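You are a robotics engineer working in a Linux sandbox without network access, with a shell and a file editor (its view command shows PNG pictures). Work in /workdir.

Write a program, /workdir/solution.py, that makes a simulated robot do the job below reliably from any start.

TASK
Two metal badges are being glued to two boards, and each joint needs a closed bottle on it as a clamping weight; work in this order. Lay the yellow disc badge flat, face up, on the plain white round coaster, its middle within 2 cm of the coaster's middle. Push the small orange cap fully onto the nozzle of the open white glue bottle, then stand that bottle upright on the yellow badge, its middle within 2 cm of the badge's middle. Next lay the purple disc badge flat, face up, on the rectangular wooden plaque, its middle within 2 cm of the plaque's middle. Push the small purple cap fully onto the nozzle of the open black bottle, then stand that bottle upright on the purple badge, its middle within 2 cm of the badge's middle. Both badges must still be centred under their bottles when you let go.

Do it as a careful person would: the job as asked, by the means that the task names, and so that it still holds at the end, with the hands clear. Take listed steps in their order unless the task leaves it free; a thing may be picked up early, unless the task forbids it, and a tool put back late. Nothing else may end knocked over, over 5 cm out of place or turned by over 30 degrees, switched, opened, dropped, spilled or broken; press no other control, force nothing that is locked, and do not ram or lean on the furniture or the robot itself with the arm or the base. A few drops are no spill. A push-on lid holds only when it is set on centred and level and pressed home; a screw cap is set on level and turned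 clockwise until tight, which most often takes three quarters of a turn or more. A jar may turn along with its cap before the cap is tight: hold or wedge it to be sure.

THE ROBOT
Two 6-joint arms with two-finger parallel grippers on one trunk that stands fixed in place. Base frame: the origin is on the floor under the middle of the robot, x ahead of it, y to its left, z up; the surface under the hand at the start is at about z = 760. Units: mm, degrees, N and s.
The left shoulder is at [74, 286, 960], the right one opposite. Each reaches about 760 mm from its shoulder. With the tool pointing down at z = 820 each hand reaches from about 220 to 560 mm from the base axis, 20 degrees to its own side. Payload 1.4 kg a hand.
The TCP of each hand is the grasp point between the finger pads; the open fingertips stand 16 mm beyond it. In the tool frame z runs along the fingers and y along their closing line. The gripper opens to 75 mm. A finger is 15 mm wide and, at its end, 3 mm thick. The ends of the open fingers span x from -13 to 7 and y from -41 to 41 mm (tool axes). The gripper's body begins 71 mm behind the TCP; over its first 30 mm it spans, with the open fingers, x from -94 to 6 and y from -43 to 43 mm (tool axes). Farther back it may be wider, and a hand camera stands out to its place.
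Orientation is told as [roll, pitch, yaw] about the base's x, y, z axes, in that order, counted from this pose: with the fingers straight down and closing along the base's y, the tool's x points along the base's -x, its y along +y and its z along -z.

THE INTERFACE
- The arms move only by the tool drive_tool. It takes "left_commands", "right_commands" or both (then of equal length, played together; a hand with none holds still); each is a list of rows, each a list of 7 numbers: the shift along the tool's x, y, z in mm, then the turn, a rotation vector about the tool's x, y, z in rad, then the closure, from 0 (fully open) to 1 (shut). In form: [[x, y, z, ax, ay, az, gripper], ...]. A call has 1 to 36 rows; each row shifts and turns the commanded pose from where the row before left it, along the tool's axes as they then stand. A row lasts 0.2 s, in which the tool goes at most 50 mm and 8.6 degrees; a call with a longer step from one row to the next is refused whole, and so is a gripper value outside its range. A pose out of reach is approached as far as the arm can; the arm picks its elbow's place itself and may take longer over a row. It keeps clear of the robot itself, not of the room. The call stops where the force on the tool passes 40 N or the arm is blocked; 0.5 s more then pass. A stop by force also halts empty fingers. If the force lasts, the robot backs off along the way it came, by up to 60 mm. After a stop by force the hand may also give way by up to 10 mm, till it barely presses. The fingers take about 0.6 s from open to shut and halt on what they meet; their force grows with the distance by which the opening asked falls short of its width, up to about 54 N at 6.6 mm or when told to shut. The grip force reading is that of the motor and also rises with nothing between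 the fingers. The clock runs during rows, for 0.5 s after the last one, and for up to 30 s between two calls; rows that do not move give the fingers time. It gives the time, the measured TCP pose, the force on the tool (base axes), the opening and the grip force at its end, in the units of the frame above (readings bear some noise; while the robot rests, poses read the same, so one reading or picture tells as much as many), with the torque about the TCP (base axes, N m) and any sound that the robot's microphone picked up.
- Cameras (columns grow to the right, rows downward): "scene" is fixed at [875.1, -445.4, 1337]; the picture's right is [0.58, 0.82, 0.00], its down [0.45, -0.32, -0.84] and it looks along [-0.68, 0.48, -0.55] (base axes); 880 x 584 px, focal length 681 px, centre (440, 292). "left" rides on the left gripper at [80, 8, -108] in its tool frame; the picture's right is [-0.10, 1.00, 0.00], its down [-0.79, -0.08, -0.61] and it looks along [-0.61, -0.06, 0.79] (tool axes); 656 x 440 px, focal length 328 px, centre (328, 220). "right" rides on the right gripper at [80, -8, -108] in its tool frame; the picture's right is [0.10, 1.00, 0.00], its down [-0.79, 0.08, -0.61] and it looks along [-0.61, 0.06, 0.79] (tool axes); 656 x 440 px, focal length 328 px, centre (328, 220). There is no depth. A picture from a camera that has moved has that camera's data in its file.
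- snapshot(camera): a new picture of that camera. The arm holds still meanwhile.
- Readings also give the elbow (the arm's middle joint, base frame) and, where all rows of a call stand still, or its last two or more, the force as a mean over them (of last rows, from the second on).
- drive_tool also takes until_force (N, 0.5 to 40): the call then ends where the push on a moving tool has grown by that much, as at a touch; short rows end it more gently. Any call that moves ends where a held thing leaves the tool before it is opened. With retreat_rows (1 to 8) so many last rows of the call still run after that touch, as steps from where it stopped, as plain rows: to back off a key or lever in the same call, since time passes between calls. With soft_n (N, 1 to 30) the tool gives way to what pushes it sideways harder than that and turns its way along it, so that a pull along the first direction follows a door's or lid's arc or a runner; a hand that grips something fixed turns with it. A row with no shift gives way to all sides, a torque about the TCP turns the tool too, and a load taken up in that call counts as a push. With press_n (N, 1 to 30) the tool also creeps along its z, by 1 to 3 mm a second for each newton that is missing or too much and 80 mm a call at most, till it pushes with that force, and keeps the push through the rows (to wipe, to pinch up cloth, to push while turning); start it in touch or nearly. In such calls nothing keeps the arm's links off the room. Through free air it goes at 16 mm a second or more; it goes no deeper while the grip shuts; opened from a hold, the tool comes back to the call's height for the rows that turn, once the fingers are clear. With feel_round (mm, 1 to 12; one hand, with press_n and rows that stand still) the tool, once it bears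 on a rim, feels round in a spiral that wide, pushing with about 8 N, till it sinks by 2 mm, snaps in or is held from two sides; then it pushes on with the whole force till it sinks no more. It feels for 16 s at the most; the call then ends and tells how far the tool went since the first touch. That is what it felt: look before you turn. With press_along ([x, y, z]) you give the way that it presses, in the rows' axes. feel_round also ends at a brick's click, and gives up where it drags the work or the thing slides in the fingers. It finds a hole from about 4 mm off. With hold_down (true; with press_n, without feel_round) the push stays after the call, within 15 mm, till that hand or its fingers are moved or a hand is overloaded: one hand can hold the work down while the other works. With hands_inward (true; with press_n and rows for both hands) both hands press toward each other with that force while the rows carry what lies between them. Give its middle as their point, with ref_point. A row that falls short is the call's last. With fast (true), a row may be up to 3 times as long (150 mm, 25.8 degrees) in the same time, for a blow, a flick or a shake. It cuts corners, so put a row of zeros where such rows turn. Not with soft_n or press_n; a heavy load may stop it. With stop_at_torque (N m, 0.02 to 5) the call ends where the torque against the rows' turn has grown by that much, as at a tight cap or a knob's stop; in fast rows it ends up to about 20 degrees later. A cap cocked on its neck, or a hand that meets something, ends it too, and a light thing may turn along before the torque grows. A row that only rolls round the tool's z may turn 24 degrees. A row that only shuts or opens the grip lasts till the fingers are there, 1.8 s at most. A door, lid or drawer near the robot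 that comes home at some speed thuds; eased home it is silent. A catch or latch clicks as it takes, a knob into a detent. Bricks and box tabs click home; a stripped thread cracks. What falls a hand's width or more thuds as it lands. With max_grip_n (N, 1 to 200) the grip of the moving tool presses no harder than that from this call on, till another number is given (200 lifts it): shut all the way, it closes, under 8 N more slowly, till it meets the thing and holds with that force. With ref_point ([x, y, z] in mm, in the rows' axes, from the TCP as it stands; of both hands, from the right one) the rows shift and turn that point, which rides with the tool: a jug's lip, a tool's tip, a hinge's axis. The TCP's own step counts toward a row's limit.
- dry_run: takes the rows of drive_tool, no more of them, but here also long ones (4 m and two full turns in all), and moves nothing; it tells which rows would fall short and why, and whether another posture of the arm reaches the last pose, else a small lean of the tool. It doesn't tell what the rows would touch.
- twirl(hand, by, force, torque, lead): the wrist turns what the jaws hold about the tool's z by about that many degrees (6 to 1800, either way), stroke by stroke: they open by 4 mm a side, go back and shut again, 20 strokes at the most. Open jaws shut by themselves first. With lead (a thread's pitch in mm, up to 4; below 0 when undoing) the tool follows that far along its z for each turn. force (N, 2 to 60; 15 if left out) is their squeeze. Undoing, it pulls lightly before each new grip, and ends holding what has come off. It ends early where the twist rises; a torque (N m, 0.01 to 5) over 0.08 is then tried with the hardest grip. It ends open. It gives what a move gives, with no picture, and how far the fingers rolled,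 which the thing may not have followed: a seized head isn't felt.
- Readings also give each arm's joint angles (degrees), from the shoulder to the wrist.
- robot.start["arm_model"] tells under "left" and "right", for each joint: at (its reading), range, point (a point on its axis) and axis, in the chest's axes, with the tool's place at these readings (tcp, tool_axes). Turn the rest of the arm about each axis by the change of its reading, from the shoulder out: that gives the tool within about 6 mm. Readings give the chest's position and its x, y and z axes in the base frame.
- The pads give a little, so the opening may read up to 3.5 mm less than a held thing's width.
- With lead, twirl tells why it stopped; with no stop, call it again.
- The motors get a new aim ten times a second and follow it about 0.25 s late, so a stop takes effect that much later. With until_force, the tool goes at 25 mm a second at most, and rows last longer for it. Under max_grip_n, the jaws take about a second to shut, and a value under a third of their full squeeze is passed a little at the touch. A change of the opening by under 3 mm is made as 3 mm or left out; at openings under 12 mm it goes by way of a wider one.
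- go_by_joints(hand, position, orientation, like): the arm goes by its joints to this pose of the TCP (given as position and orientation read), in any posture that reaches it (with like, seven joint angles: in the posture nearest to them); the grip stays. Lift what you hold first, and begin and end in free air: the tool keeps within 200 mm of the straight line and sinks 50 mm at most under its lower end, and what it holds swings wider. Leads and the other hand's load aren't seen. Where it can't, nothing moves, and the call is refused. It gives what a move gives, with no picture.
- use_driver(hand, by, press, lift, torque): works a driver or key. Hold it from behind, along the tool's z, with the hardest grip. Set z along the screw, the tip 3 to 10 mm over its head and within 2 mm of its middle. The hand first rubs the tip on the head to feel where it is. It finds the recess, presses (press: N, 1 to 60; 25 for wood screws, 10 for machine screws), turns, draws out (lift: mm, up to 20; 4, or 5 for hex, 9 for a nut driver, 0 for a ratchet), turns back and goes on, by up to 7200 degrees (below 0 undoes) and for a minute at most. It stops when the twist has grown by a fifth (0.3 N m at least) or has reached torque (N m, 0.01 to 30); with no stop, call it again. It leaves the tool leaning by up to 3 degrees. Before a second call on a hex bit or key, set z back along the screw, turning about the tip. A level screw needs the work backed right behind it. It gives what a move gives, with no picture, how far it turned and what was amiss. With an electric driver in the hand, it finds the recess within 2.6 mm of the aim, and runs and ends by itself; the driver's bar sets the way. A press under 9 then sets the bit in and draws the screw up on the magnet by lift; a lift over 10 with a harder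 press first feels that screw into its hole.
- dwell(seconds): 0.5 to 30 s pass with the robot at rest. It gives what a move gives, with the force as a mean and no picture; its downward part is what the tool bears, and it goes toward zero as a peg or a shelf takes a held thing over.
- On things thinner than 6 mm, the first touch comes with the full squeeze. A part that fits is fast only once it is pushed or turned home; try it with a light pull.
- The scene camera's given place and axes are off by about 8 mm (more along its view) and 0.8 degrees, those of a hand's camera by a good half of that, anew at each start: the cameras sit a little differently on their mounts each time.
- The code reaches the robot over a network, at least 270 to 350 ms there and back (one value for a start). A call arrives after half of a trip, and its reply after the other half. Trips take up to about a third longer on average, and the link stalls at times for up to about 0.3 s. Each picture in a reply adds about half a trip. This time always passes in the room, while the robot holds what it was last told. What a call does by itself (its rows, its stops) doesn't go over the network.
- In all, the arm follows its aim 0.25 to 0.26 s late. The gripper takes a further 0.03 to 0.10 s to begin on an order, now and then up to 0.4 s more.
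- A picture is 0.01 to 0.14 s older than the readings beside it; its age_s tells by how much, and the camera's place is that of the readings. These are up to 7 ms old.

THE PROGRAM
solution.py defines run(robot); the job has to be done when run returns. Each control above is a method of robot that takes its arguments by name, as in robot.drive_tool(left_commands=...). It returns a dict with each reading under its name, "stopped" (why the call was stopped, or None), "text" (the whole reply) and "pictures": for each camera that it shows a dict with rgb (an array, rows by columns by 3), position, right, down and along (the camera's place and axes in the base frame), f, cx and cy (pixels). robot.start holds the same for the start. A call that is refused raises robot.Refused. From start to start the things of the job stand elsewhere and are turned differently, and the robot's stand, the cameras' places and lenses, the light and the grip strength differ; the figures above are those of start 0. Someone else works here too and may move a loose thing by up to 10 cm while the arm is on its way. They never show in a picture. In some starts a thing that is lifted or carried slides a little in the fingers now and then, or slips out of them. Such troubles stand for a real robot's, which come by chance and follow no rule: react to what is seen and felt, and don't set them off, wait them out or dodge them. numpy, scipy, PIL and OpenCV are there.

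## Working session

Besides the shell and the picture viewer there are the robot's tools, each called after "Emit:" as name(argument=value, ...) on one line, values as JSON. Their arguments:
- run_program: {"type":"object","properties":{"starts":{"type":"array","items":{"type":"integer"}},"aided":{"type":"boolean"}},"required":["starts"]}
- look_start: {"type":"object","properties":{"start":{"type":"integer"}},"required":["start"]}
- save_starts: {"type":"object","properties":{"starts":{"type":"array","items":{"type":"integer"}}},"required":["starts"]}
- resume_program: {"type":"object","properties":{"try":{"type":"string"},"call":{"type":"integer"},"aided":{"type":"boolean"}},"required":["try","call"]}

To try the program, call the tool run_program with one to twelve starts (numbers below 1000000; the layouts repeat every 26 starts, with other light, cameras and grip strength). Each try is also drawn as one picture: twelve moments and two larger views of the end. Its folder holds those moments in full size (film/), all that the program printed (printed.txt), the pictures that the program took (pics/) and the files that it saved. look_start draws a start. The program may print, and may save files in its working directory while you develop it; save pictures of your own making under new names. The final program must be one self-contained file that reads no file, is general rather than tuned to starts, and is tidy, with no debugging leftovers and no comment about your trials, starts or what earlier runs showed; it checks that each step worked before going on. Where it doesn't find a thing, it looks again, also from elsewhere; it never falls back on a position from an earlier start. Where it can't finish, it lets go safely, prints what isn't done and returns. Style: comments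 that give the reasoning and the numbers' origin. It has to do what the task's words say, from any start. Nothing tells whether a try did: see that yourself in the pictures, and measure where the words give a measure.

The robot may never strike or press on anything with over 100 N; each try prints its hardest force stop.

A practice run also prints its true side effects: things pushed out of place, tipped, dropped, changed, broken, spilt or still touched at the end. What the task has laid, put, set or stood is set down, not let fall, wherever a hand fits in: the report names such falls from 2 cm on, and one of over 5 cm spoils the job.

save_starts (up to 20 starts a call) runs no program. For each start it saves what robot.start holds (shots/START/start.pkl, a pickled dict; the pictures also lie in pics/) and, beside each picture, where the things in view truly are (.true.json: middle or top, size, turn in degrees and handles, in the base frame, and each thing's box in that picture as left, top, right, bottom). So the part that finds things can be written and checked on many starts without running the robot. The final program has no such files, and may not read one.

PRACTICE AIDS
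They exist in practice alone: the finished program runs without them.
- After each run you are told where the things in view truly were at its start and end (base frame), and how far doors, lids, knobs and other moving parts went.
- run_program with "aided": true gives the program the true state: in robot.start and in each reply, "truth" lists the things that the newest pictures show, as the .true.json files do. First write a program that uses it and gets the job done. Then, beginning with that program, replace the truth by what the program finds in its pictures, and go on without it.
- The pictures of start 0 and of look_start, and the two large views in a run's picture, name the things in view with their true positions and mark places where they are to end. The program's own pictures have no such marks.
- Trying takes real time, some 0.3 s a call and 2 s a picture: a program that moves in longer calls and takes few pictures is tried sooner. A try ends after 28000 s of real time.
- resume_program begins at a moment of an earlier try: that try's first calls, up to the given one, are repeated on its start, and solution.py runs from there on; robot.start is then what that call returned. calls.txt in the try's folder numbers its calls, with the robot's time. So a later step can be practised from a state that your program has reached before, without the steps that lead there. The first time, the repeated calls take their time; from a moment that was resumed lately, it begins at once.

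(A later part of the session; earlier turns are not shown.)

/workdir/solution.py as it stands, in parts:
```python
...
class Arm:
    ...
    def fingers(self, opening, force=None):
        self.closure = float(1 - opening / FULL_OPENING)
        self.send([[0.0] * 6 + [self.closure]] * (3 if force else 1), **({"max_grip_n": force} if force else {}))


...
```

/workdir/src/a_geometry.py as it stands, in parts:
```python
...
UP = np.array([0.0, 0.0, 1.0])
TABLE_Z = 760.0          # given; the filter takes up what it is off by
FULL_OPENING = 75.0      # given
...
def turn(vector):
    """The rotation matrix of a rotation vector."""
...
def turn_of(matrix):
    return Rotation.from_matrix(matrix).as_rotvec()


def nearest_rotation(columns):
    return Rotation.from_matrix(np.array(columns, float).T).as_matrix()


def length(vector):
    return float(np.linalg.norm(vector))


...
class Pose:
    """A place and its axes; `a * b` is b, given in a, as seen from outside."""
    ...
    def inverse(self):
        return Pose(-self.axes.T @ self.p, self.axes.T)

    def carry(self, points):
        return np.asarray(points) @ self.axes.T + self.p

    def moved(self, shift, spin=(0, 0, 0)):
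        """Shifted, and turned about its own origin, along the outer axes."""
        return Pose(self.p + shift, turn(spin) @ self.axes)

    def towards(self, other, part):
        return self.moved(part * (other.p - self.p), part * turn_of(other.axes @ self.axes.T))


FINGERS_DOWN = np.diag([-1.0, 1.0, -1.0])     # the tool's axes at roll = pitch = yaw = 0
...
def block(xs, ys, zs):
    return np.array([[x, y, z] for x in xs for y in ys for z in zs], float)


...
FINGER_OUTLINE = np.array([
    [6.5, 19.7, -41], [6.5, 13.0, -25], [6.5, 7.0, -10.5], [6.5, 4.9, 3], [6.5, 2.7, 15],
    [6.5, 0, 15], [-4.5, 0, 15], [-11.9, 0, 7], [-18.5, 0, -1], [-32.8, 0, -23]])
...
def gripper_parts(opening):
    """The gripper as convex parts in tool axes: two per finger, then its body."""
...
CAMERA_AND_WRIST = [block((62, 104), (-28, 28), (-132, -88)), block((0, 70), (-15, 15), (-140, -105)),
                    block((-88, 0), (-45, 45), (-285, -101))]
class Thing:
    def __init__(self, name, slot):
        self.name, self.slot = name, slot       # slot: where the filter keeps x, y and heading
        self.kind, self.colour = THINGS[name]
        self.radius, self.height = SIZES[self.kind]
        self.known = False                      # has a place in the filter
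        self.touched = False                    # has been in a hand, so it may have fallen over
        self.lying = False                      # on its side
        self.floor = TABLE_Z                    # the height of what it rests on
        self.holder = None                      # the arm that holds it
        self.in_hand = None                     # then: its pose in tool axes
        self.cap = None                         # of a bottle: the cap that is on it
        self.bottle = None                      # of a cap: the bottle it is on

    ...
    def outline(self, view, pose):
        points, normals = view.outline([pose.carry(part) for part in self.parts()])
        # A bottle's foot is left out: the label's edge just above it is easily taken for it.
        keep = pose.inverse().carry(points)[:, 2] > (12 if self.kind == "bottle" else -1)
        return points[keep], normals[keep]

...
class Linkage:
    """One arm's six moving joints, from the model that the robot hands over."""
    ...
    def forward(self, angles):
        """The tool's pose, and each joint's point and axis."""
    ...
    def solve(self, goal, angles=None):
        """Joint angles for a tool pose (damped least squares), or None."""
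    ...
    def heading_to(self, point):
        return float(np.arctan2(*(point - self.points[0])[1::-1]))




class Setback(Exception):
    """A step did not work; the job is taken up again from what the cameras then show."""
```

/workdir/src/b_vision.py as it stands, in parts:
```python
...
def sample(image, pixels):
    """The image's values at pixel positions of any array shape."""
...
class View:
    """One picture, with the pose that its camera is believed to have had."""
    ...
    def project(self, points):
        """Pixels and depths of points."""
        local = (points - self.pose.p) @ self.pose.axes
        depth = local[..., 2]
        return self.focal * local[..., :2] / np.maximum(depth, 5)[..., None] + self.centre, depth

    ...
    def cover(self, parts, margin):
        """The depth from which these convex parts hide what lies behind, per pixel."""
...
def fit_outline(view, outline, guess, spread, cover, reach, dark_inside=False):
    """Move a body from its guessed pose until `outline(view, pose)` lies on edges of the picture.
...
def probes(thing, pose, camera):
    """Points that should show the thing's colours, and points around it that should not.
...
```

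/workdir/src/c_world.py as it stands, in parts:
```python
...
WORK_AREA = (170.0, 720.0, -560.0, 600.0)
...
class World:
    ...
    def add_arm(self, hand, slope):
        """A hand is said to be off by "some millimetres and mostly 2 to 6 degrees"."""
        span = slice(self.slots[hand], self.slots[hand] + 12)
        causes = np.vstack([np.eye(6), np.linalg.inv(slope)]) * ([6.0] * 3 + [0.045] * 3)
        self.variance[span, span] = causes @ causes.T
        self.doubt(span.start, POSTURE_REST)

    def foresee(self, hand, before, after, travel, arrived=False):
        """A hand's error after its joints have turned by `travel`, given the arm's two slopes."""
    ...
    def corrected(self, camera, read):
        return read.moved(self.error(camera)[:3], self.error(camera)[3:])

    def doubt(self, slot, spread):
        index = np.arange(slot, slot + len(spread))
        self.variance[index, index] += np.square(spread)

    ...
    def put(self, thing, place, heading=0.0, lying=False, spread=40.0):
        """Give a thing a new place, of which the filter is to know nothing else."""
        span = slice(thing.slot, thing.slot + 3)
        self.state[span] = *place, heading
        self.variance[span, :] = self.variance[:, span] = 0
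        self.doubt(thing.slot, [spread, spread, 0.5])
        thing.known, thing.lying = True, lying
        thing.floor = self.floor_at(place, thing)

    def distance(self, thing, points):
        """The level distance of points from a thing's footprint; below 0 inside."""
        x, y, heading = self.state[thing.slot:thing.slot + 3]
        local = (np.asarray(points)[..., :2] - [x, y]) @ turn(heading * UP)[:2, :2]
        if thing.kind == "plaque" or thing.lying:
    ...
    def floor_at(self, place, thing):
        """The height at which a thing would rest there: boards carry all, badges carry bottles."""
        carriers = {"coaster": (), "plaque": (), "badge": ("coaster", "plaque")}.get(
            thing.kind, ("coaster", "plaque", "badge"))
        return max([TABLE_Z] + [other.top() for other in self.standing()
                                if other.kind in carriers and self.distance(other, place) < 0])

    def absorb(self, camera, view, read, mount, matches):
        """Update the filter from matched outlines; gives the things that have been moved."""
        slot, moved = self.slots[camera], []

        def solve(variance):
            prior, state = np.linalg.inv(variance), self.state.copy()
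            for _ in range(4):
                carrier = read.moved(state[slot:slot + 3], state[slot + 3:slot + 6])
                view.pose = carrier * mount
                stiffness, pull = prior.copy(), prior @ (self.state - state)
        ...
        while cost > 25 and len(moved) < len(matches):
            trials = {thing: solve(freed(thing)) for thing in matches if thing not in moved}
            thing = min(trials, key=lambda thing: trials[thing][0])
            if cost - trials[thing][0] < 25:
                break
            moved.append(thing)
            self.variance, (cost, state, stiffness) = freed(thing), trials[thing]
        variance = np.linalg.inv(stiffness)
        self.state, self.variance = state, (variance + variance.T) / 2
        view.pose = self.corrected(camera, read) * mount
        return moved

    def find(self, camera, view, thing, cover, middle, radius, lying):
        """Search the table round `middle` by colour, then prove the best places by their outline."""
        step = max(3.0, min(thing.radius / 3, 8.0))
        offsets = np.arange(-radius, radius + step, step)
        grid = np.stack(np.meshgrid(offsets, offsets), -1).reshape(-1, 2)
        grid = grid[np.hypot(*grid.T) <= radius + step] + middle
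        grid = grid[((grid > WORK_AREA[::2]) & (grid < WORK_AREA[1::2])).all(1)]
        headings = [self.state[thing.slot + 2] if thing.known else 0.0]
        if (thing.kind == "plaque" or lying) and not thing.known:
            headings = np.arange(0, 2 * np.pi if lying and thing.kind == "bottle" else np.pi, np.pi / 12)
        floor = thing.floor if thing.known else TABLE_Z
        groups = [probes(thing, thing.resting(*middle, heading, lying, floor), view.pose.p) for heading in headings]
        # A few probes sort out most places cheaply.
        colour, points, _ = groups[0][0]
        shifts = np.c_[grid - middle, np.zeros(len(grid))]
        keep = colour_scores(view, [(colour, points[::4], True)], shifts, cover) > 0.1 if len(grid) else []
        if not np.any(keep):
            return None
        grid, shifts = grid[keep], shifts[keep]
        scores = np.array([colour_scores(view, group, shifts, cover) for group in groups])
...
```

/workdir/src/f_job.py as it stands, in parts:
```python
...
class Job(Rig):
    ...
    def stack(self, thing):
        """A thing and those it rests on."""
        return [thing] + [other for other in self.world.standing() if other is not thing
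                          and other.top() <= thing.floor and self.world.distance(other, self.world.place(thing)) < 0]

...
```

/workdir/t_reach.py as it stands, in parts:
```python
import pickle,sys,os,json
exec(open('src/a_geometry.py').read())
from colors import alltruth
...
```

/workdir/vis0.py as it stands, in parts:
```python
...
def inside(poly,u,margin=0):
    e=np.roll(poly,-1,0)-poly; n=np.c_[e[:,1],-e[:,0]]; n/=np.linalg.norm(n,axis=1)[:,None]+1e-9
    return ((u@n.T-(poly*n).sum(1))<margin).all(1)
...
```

View /workdir/pics/v.png

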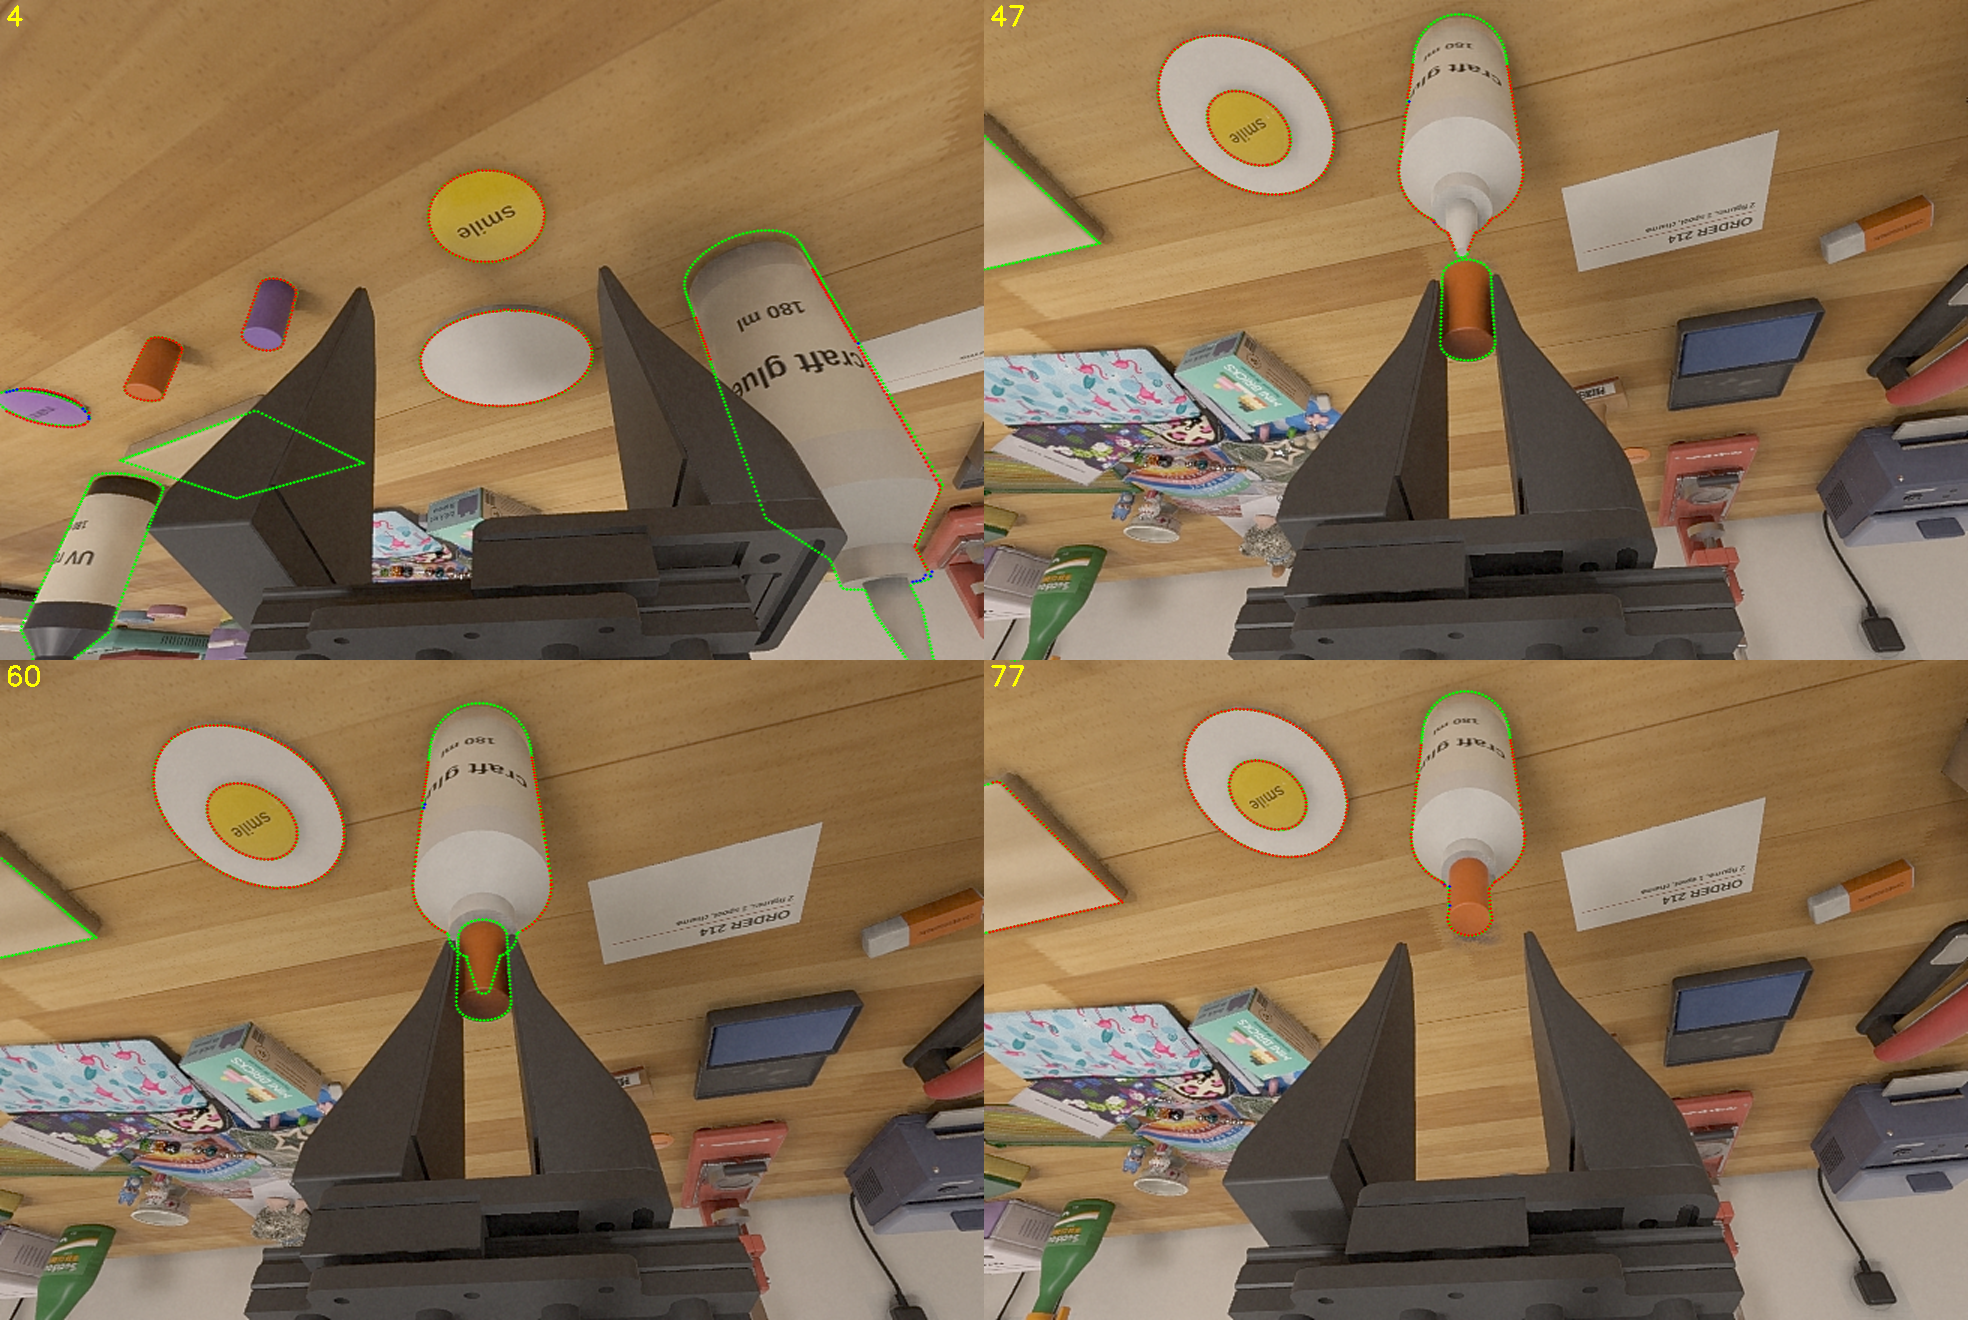

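View /workdir/pics/w.png

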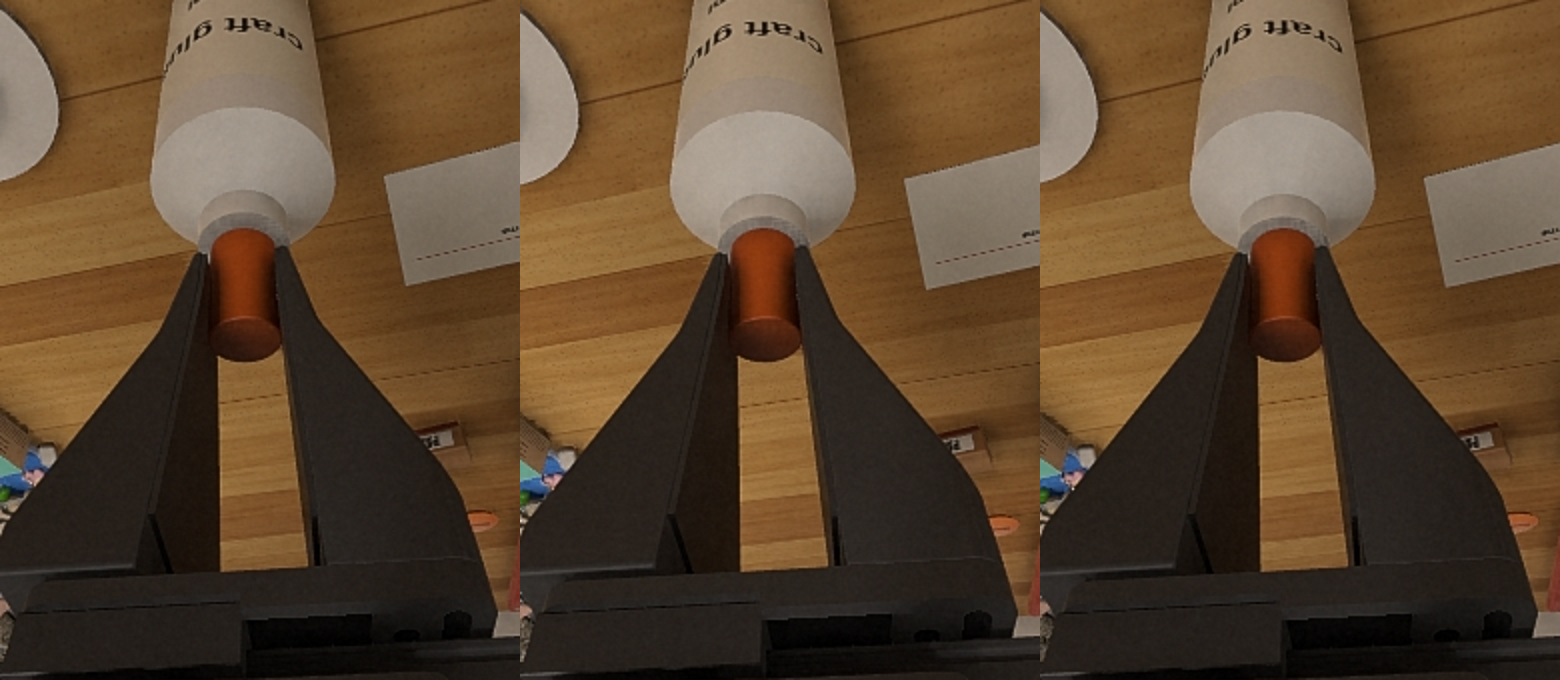

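```bash
cd /workdir && cp -r src src_v1 && python3 - <<'E'
import re
def sub(f,old,new,cnt=1):
    s=open(f).read(); assert old in s,(f,old); open(f,'w').write(s.replace(old,new,cnt))
# ---- geometry
f='src/a_geometry.py'
sub(f,'''        self.touched = False                    # has been in a hand, so it may have fallen over
''','''        self.last_seen = None                   # where to begin the search when it is lost
        self.ruled_out = []                     # places where a close look did not find it
        self.touched = False                    # a hand has been at it, so it may have fallen over
''')
sub(f,'''        self.in_hand = None                     # then: its pose in tool axes
''','''        self.gripped = self.in_hand = None      # then: its pose in tool axes, as taken and as last seen
''')
sub(f,'''[1::-1]))




class Setback''','''[1::-1]))


class Setback''')
E
cat > src/d_arm.py <<'E'
# ------------------------------------------------------------------ the arms

# Each joint is a spring with dry friction.  Both were measured, from the shoulder
# out: how far a joint trails its command at the end of a slow move (taken 10 %
# short, so that corrections do not overshoot), and its stiffness in N mm per rad.
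FRICTION = np.radians([0.22, 0.53, 0.48, 0.28, 0.28, 0.26])
STIFFNESS = np.array([80e3, 80e3, 80e3, 10e3, 10e3, 10e3])
BOTTLE_WEIGHT = 1.5                         # N, from how far it bends the wrist; the rest weigh nothing to speak of
BRISK, STEADY, SLOW = 45.0, 24.0, 5.0       # mm a row; 50 are allowed
TURN_ARM = 320.0                            # a radian counts as this many mm: a brisk row turns under 8.6 degrees


def stated_pose(picture):
    return Pose(picture["position"], nearest_rotation([picture["right"], picture["down"], picture["along"]]))


def way_between(start, end):
    return max(length(end.p - start.p), TURN_ARM * length(turn_of(end.axes @ start.axes.T)))


class Arm:
    """One arm: moves in the corrected frame, grips, and knows where its camera sits."""

    def __init__(self, robot, world, hand):
        self.robot, self.world, self.hand = robot, world, hand
        self.linkage = Linkage(robot.start, hand)
        self.angles = self.linkage.rest
        self.slope = self.linkage.slope(self.angles)
        world.add_arm(hand, self.slope)
        self.note(robot.start)
        self.command = self.read            # where the rows have left the commanded pose
        self.sag = np.zeros(6)              # the joints' lag without friction or load, learnt on the way
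        self.closure = 1 - min(self.opening / FULL_OPENING, 1)
        self.held = None
        self.stated_mount = self.mount = self.read.inverse() * stated_pose(robot.start["pictures"][hand])
        self.mount_found = False

    def note(self, reply):
        def reading(name):
            return reply[f"{self.hand}_{name}"]

        axes = Rotation.from_euler("xyz", reading("orientation"), degrees=True).as_matrix() @ FINGERS_DOWN
        self.arrive(Pose(reading("position"), axes), np.radians(reading("joint angles"))[self.linkage.used])
        self.opening = reading("gripper_width")
        self.force = np.array(reply.get(f"{self.hand}_mean force", reading("wrist_force")))
        self.heard = str(reply.get("heard") or "")

    def arrive(self, read, rough_angles):
        angles = self.linkage.solve(read, rough_angles)     # finer than the angles' own readings
        angles = rough_angles if angles is None else angles
        slope = self.linkage.slope(angles)
        self.world.foresee(self.hand, self.slope, slope, length(angles - self.angles), arrived=True)
        self.read, self.angles, self.slope = read, angles, slope

    @property
    def tool(self):
        return self.world.corrected(self.hand, self.read)

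    def parts(self):
        """The whole arm and what it holds, as convex parts."""
        tool, ball = self.tool, 42 * block((-1, 1), (-1, 1), (-1, 1))
        _, joints, _ = self.linkage.forward(self.angles)
        links = [np.vstack([joints[i] + ball, joints[i + 1] + ball]) for i in range(3)]
        return links + [tool.carry(part) for part in self.hand_parts()]

    def hand_parts(self):
        return gripper_parts(self.opening) + CAMERA_AND_WRIST + self.load_parts()

    def load_parts(self):
        return [self.held.in_hand.carry(part) for part in self.held.parts()] if self.held else []

    def find_mount(self, picture):
        """Find where the camera really sits, from the outline of the open fingers."""
        view = View(picture, self.stated_mount)
        steps = np.linspace(0.1, 0.9, 5)[:, None, None]
        points, ways = [], []
        for side in (-1, 1):
            corners = ((FINGER_OUTLINE + [0, self.opening / 2, 0]) * [1, side, 1])[::side]
            points.append((corners[:-1] * (1 - steps) + corners[1:] * steps).reshape(-1, 3))
            ways.append(np.tile(np.diff(corners, axis=0), (len(steps), 1)))
        points = np.vstack(points)
        along = view.project(points + 0.01 * np.vstack(ways))[0] - view.project(points)[0]
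        normals = along[:, ::-1] * [-1, 1] / np.linalg.norm(along, axis=1)[:, None]
        # The mount is off by 3 to 4.5 mm on each axis (one sigma): search to 4 sigma, dark inside.
        shifts = block(np.arange(-16, 17, 2), np.arange(-16, 17, 2), np.arange(-16, 17, 4))
        pixels = view.project((shifts @ view.pose.axes.T)[:, None] + points)[0]
        grey = cv2.GaussianBlur(view.smooth.mean(2), (0, 0), 1.3)
        score = np.clip(sample(grey, pixels + 3 * normals) - sample(grey, pixels - 3 * normals), -30, 50).mean(1)
        fit = fit_outline(view, lambda _, pose: (pose.carry(points), normals),
                          Pose(view.pose.axes @ shifts[score.argmax()]), np.array([3.0] * 3 + [0.005] * 3),
                          view.cover([], 0), 5.0, dark_inside=True)
        if fit and fit.support > 0.75:
            self.mount, self.mount_found = fit.pose.inverse() * self.stated_mount, True

    def joints_for(self, goal, angles):
        """The joint readings at which the tool will truly be at `goal`, or None."""
        error = self.world.error(self.hand)
        for _ in range(2):
            angles = self.linkage.solve(goal.moved(-error[:3], -error[3:]), angles)
            if angles is None:
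                return None
            error = self.world.foresee(self.hand, self.slope, self.linkage.slope(angles), length(angles - self.angles))
        return angles

    def reach(self, goal, angles):
        angles = self.joints_for(goal, angles)
        if angles is None:
            raise Setback(f"the {self.hand} hand cannot reach where it should go")
        return angles

    def wind_up(self, angles, point, lift):
        """By how much the joints must be led to pull a point (tool axes) up with this force."""
        true_angles = angles + self.world.offsets(self.hand)
        lever = self.linkage.forward(true_angles)[0].axes @ point
        return lift * self.linkage.slope(true_angles).T @ np.r_[UP, np.cross(lever, UP)] / STIFFNESS

    def send(self, rows, **options):
        """Play rows, keeping track of the commanded pose and of what the fingers hold."""
        for first in range(0, len(rows), 36):
            batch = rows[first:first + 36]
            try:
                reply = self.robot.drive_tool(**{f"{self.hand}_commands": batch}, **options)
            except self.robot.Refused as why:
                raise Setback(f"the {self.hand} arm refused a move: {why}") from why
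            self.note(reply)
            for row in batch:
                self.command = self.command * Pose(row[:3], turn(row[3:6]))
            halted = reply["stopped"] or "commanded pose is now" in reply["text"]
            if halted:
                self.command = self.read
            # The pads give by 3.5 mm at most; fingers that have closed further have lost their hold.
            if self.held and self.opening < 2 * self.held.radius - 6:
                thing = self.unload()
                self.world.lose(thing, (self.tool * thing.in_hand).p[:2])
                raise Setback(f"the {thing.name} has slipped out of the fingers")
            if halted:
                raise Setback(f"the {self.hand} arm stopped: {reply['stopped'] or 'a move fell short'}")

    def unload(self):
        thing, self.held = self.held, None
        thing.holder, thing.ruled_out = None, []
        return thing

    def drive(self, legs):
        """Take the commanded pose through (joint angles, mm a row, rows of rest) in straight lines."""
        rows, pose = [], self.command
        for angles, pace, rest in legs:
            start, end = pose, self.linkage.forward(angles)[0]
            count = int(way_between(start, end) / pace) + 1
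            for k in range(1, count + 1):
                before, pose = pose, start.towards(end, k / count)
                step = before.inverse() * pose
                rows.append([*map(float, step.p), *map(float, turn_of(step.axes)), self.closure])
            rows += [[0.0] * 6 + [self.closure]] * rest
        self.send(rows)

    def move(self, *goals, pace=STEADY, touching=False):
        """Go through true poses, the last 10 mm slowly, leading each joint by its friction and load."""
        # The arm follows 0.25 s late; a row of rest at each corner keeps it from cutting them.
        legs = [(goal, pace, 1) for goal in goals[:-1]]
        start = goals[-2] if legs else self.tool
        way = way_between(start, goals[-1])
        if way > 20:
            legs.append((start.towards(goals[-1], 1 - 10 / way), pace, 0))
        angles, commands = self.angles, []
        for goal, pace, rest in legs + [(goals[-1], min(pace, SLOW), 0)]:
            before, angles = angles, self.reach(goal, angles)
            sense = np.clip((angles - before) / 0.002, -1, 1)     # 0.002 rad is under 1 mm at the tool
            command = angles + self.sag + FRICTION * sense
            if self.held and self.held.kind == "bottle":
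                command += self.wind_up(angles, self.held.in_hand.carry(50 * UP), BOTTLE_WEIGHT)
            commands.append((command, pace, rest))
        self.drive(commands)
        if not touching:
            # Where a joint sticks is partly chance, so only a part of each miss is learnt;
            # but what friction cannot explain is taken over at once.
            miss = angles - self.angles
            beyond = miss - np.clip(miss, -1.5 * FRICTION, 1.5 * FRICTION)
            self.sag += beyond + 0.35 * np.abs(sense) * (miss - beyond)

    def settle(self, goal, tolerance):
        """Correct until the tool is this near a pose, taken 30 mm from the TCP."""
        for _ in range(4):
            tool = self.tool
            if np.hypot(length(goal.p - tool.p), 30 * length(turn_of(goal.axes @ tool.axes.T))) < tolerance:
                return
            self.move(goal)

    def press(self, angles, point, force):
        """In this posture, bear straight down on a point (tool axes) with about this force.

        The wrist is so soft that merely commanding a lower pose would push along the
        line through the wrist.  So each joint is wound up by its share of the load."""
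        self.drive([(angles + self.sag - self.wind_up(angles, point, force), SLOW, 2)])

    def relax(self):
        """Take the tension out of the joints, so that the hand stays put when the fingers move."""
        self.drive([(self.angles + self.sag, SLOW, 0)])

    def open(self, opening):
        self.closure = float(1 - opening / FULL_OPENING)
        if abs(opening - self.opening) > 2:
            self.send([[0.0] * 6 + [self.closure]])

    def shut(self, force):
        self.closure = 1.0
        self.send([[0.0] * 6 + [self.closure]] * 3, max_grip_n=force)
E
python3 - <<'E'
def sub(f,old,new,cnt=1):
    s=open(f).read(); assert old in s,(f,old); open(f,'w').write(s.replace(old,new,cnt))
f='/workdir/src/c_world.py'
sub(f,'''        thing.floor = self.floor_at(place, thing)

''','''        thing.floor = self.floor_at(place, thing)

    def lose(self, thing, place):
        thing.known, thing.last_seen = False, np.array(place)

''')
sub(f,'''        self.state, self.variance = state, (variance + variance.T) / 2
''','''        self.state, self.variance = state, (variance + variance.T) / 2
        for thing in moved:
            self.doubt(thing.slot, [5.0, 5.0])      # it may as well have been a false edge; the next look tells
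''')
sub(f,'''"""Update the filter from matched outlines; gives the things that have been moved."""''','''"""Update the filter from matched outlines."""''')
old=open(f).read(); old=old[old.index('    def find(self'):old.index('        groups = [probes(thing')]
sub(f,old,'''    def find(self, camera, view, thing, cover, middle, radius, lying, at_hand):
        """Search the table round `middle` by colour, then prove the best places by their outline.

        A thing that is `at_hand` is taken to be turned and raised as it was."""
        step = max(3.0, min(thing.radius / 3, 8.0))
        offsets = np.arange(-radius, radius + step, step)
        grid = np.stack(np.meshgrid(offsets, offsets), -1).reshape(-1, 2)
        grid = grid[np.hypot(*grid.T) <= radius + step] + middle
        grid = grid[((grid > WORK_AREA[::2]) & (grid < WORK_AREA[1::2])).all(1)]
        headings, floor = [self.state[thing.slot + 2]], thing.floor
        if not at_hand:
            floor = TABLE_Z
            for place in thing.ruled_out:
                grid = grid[np.hypot(*(grid - place).T) > 12]
            if thing.kind == "plaque" or lying:
                headings = np.arange(0, 2 * np.pi if lying and thing.kind == "bottle" else np.pi, np.pi / 12)
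''')
E
```

```text
(no output)
```

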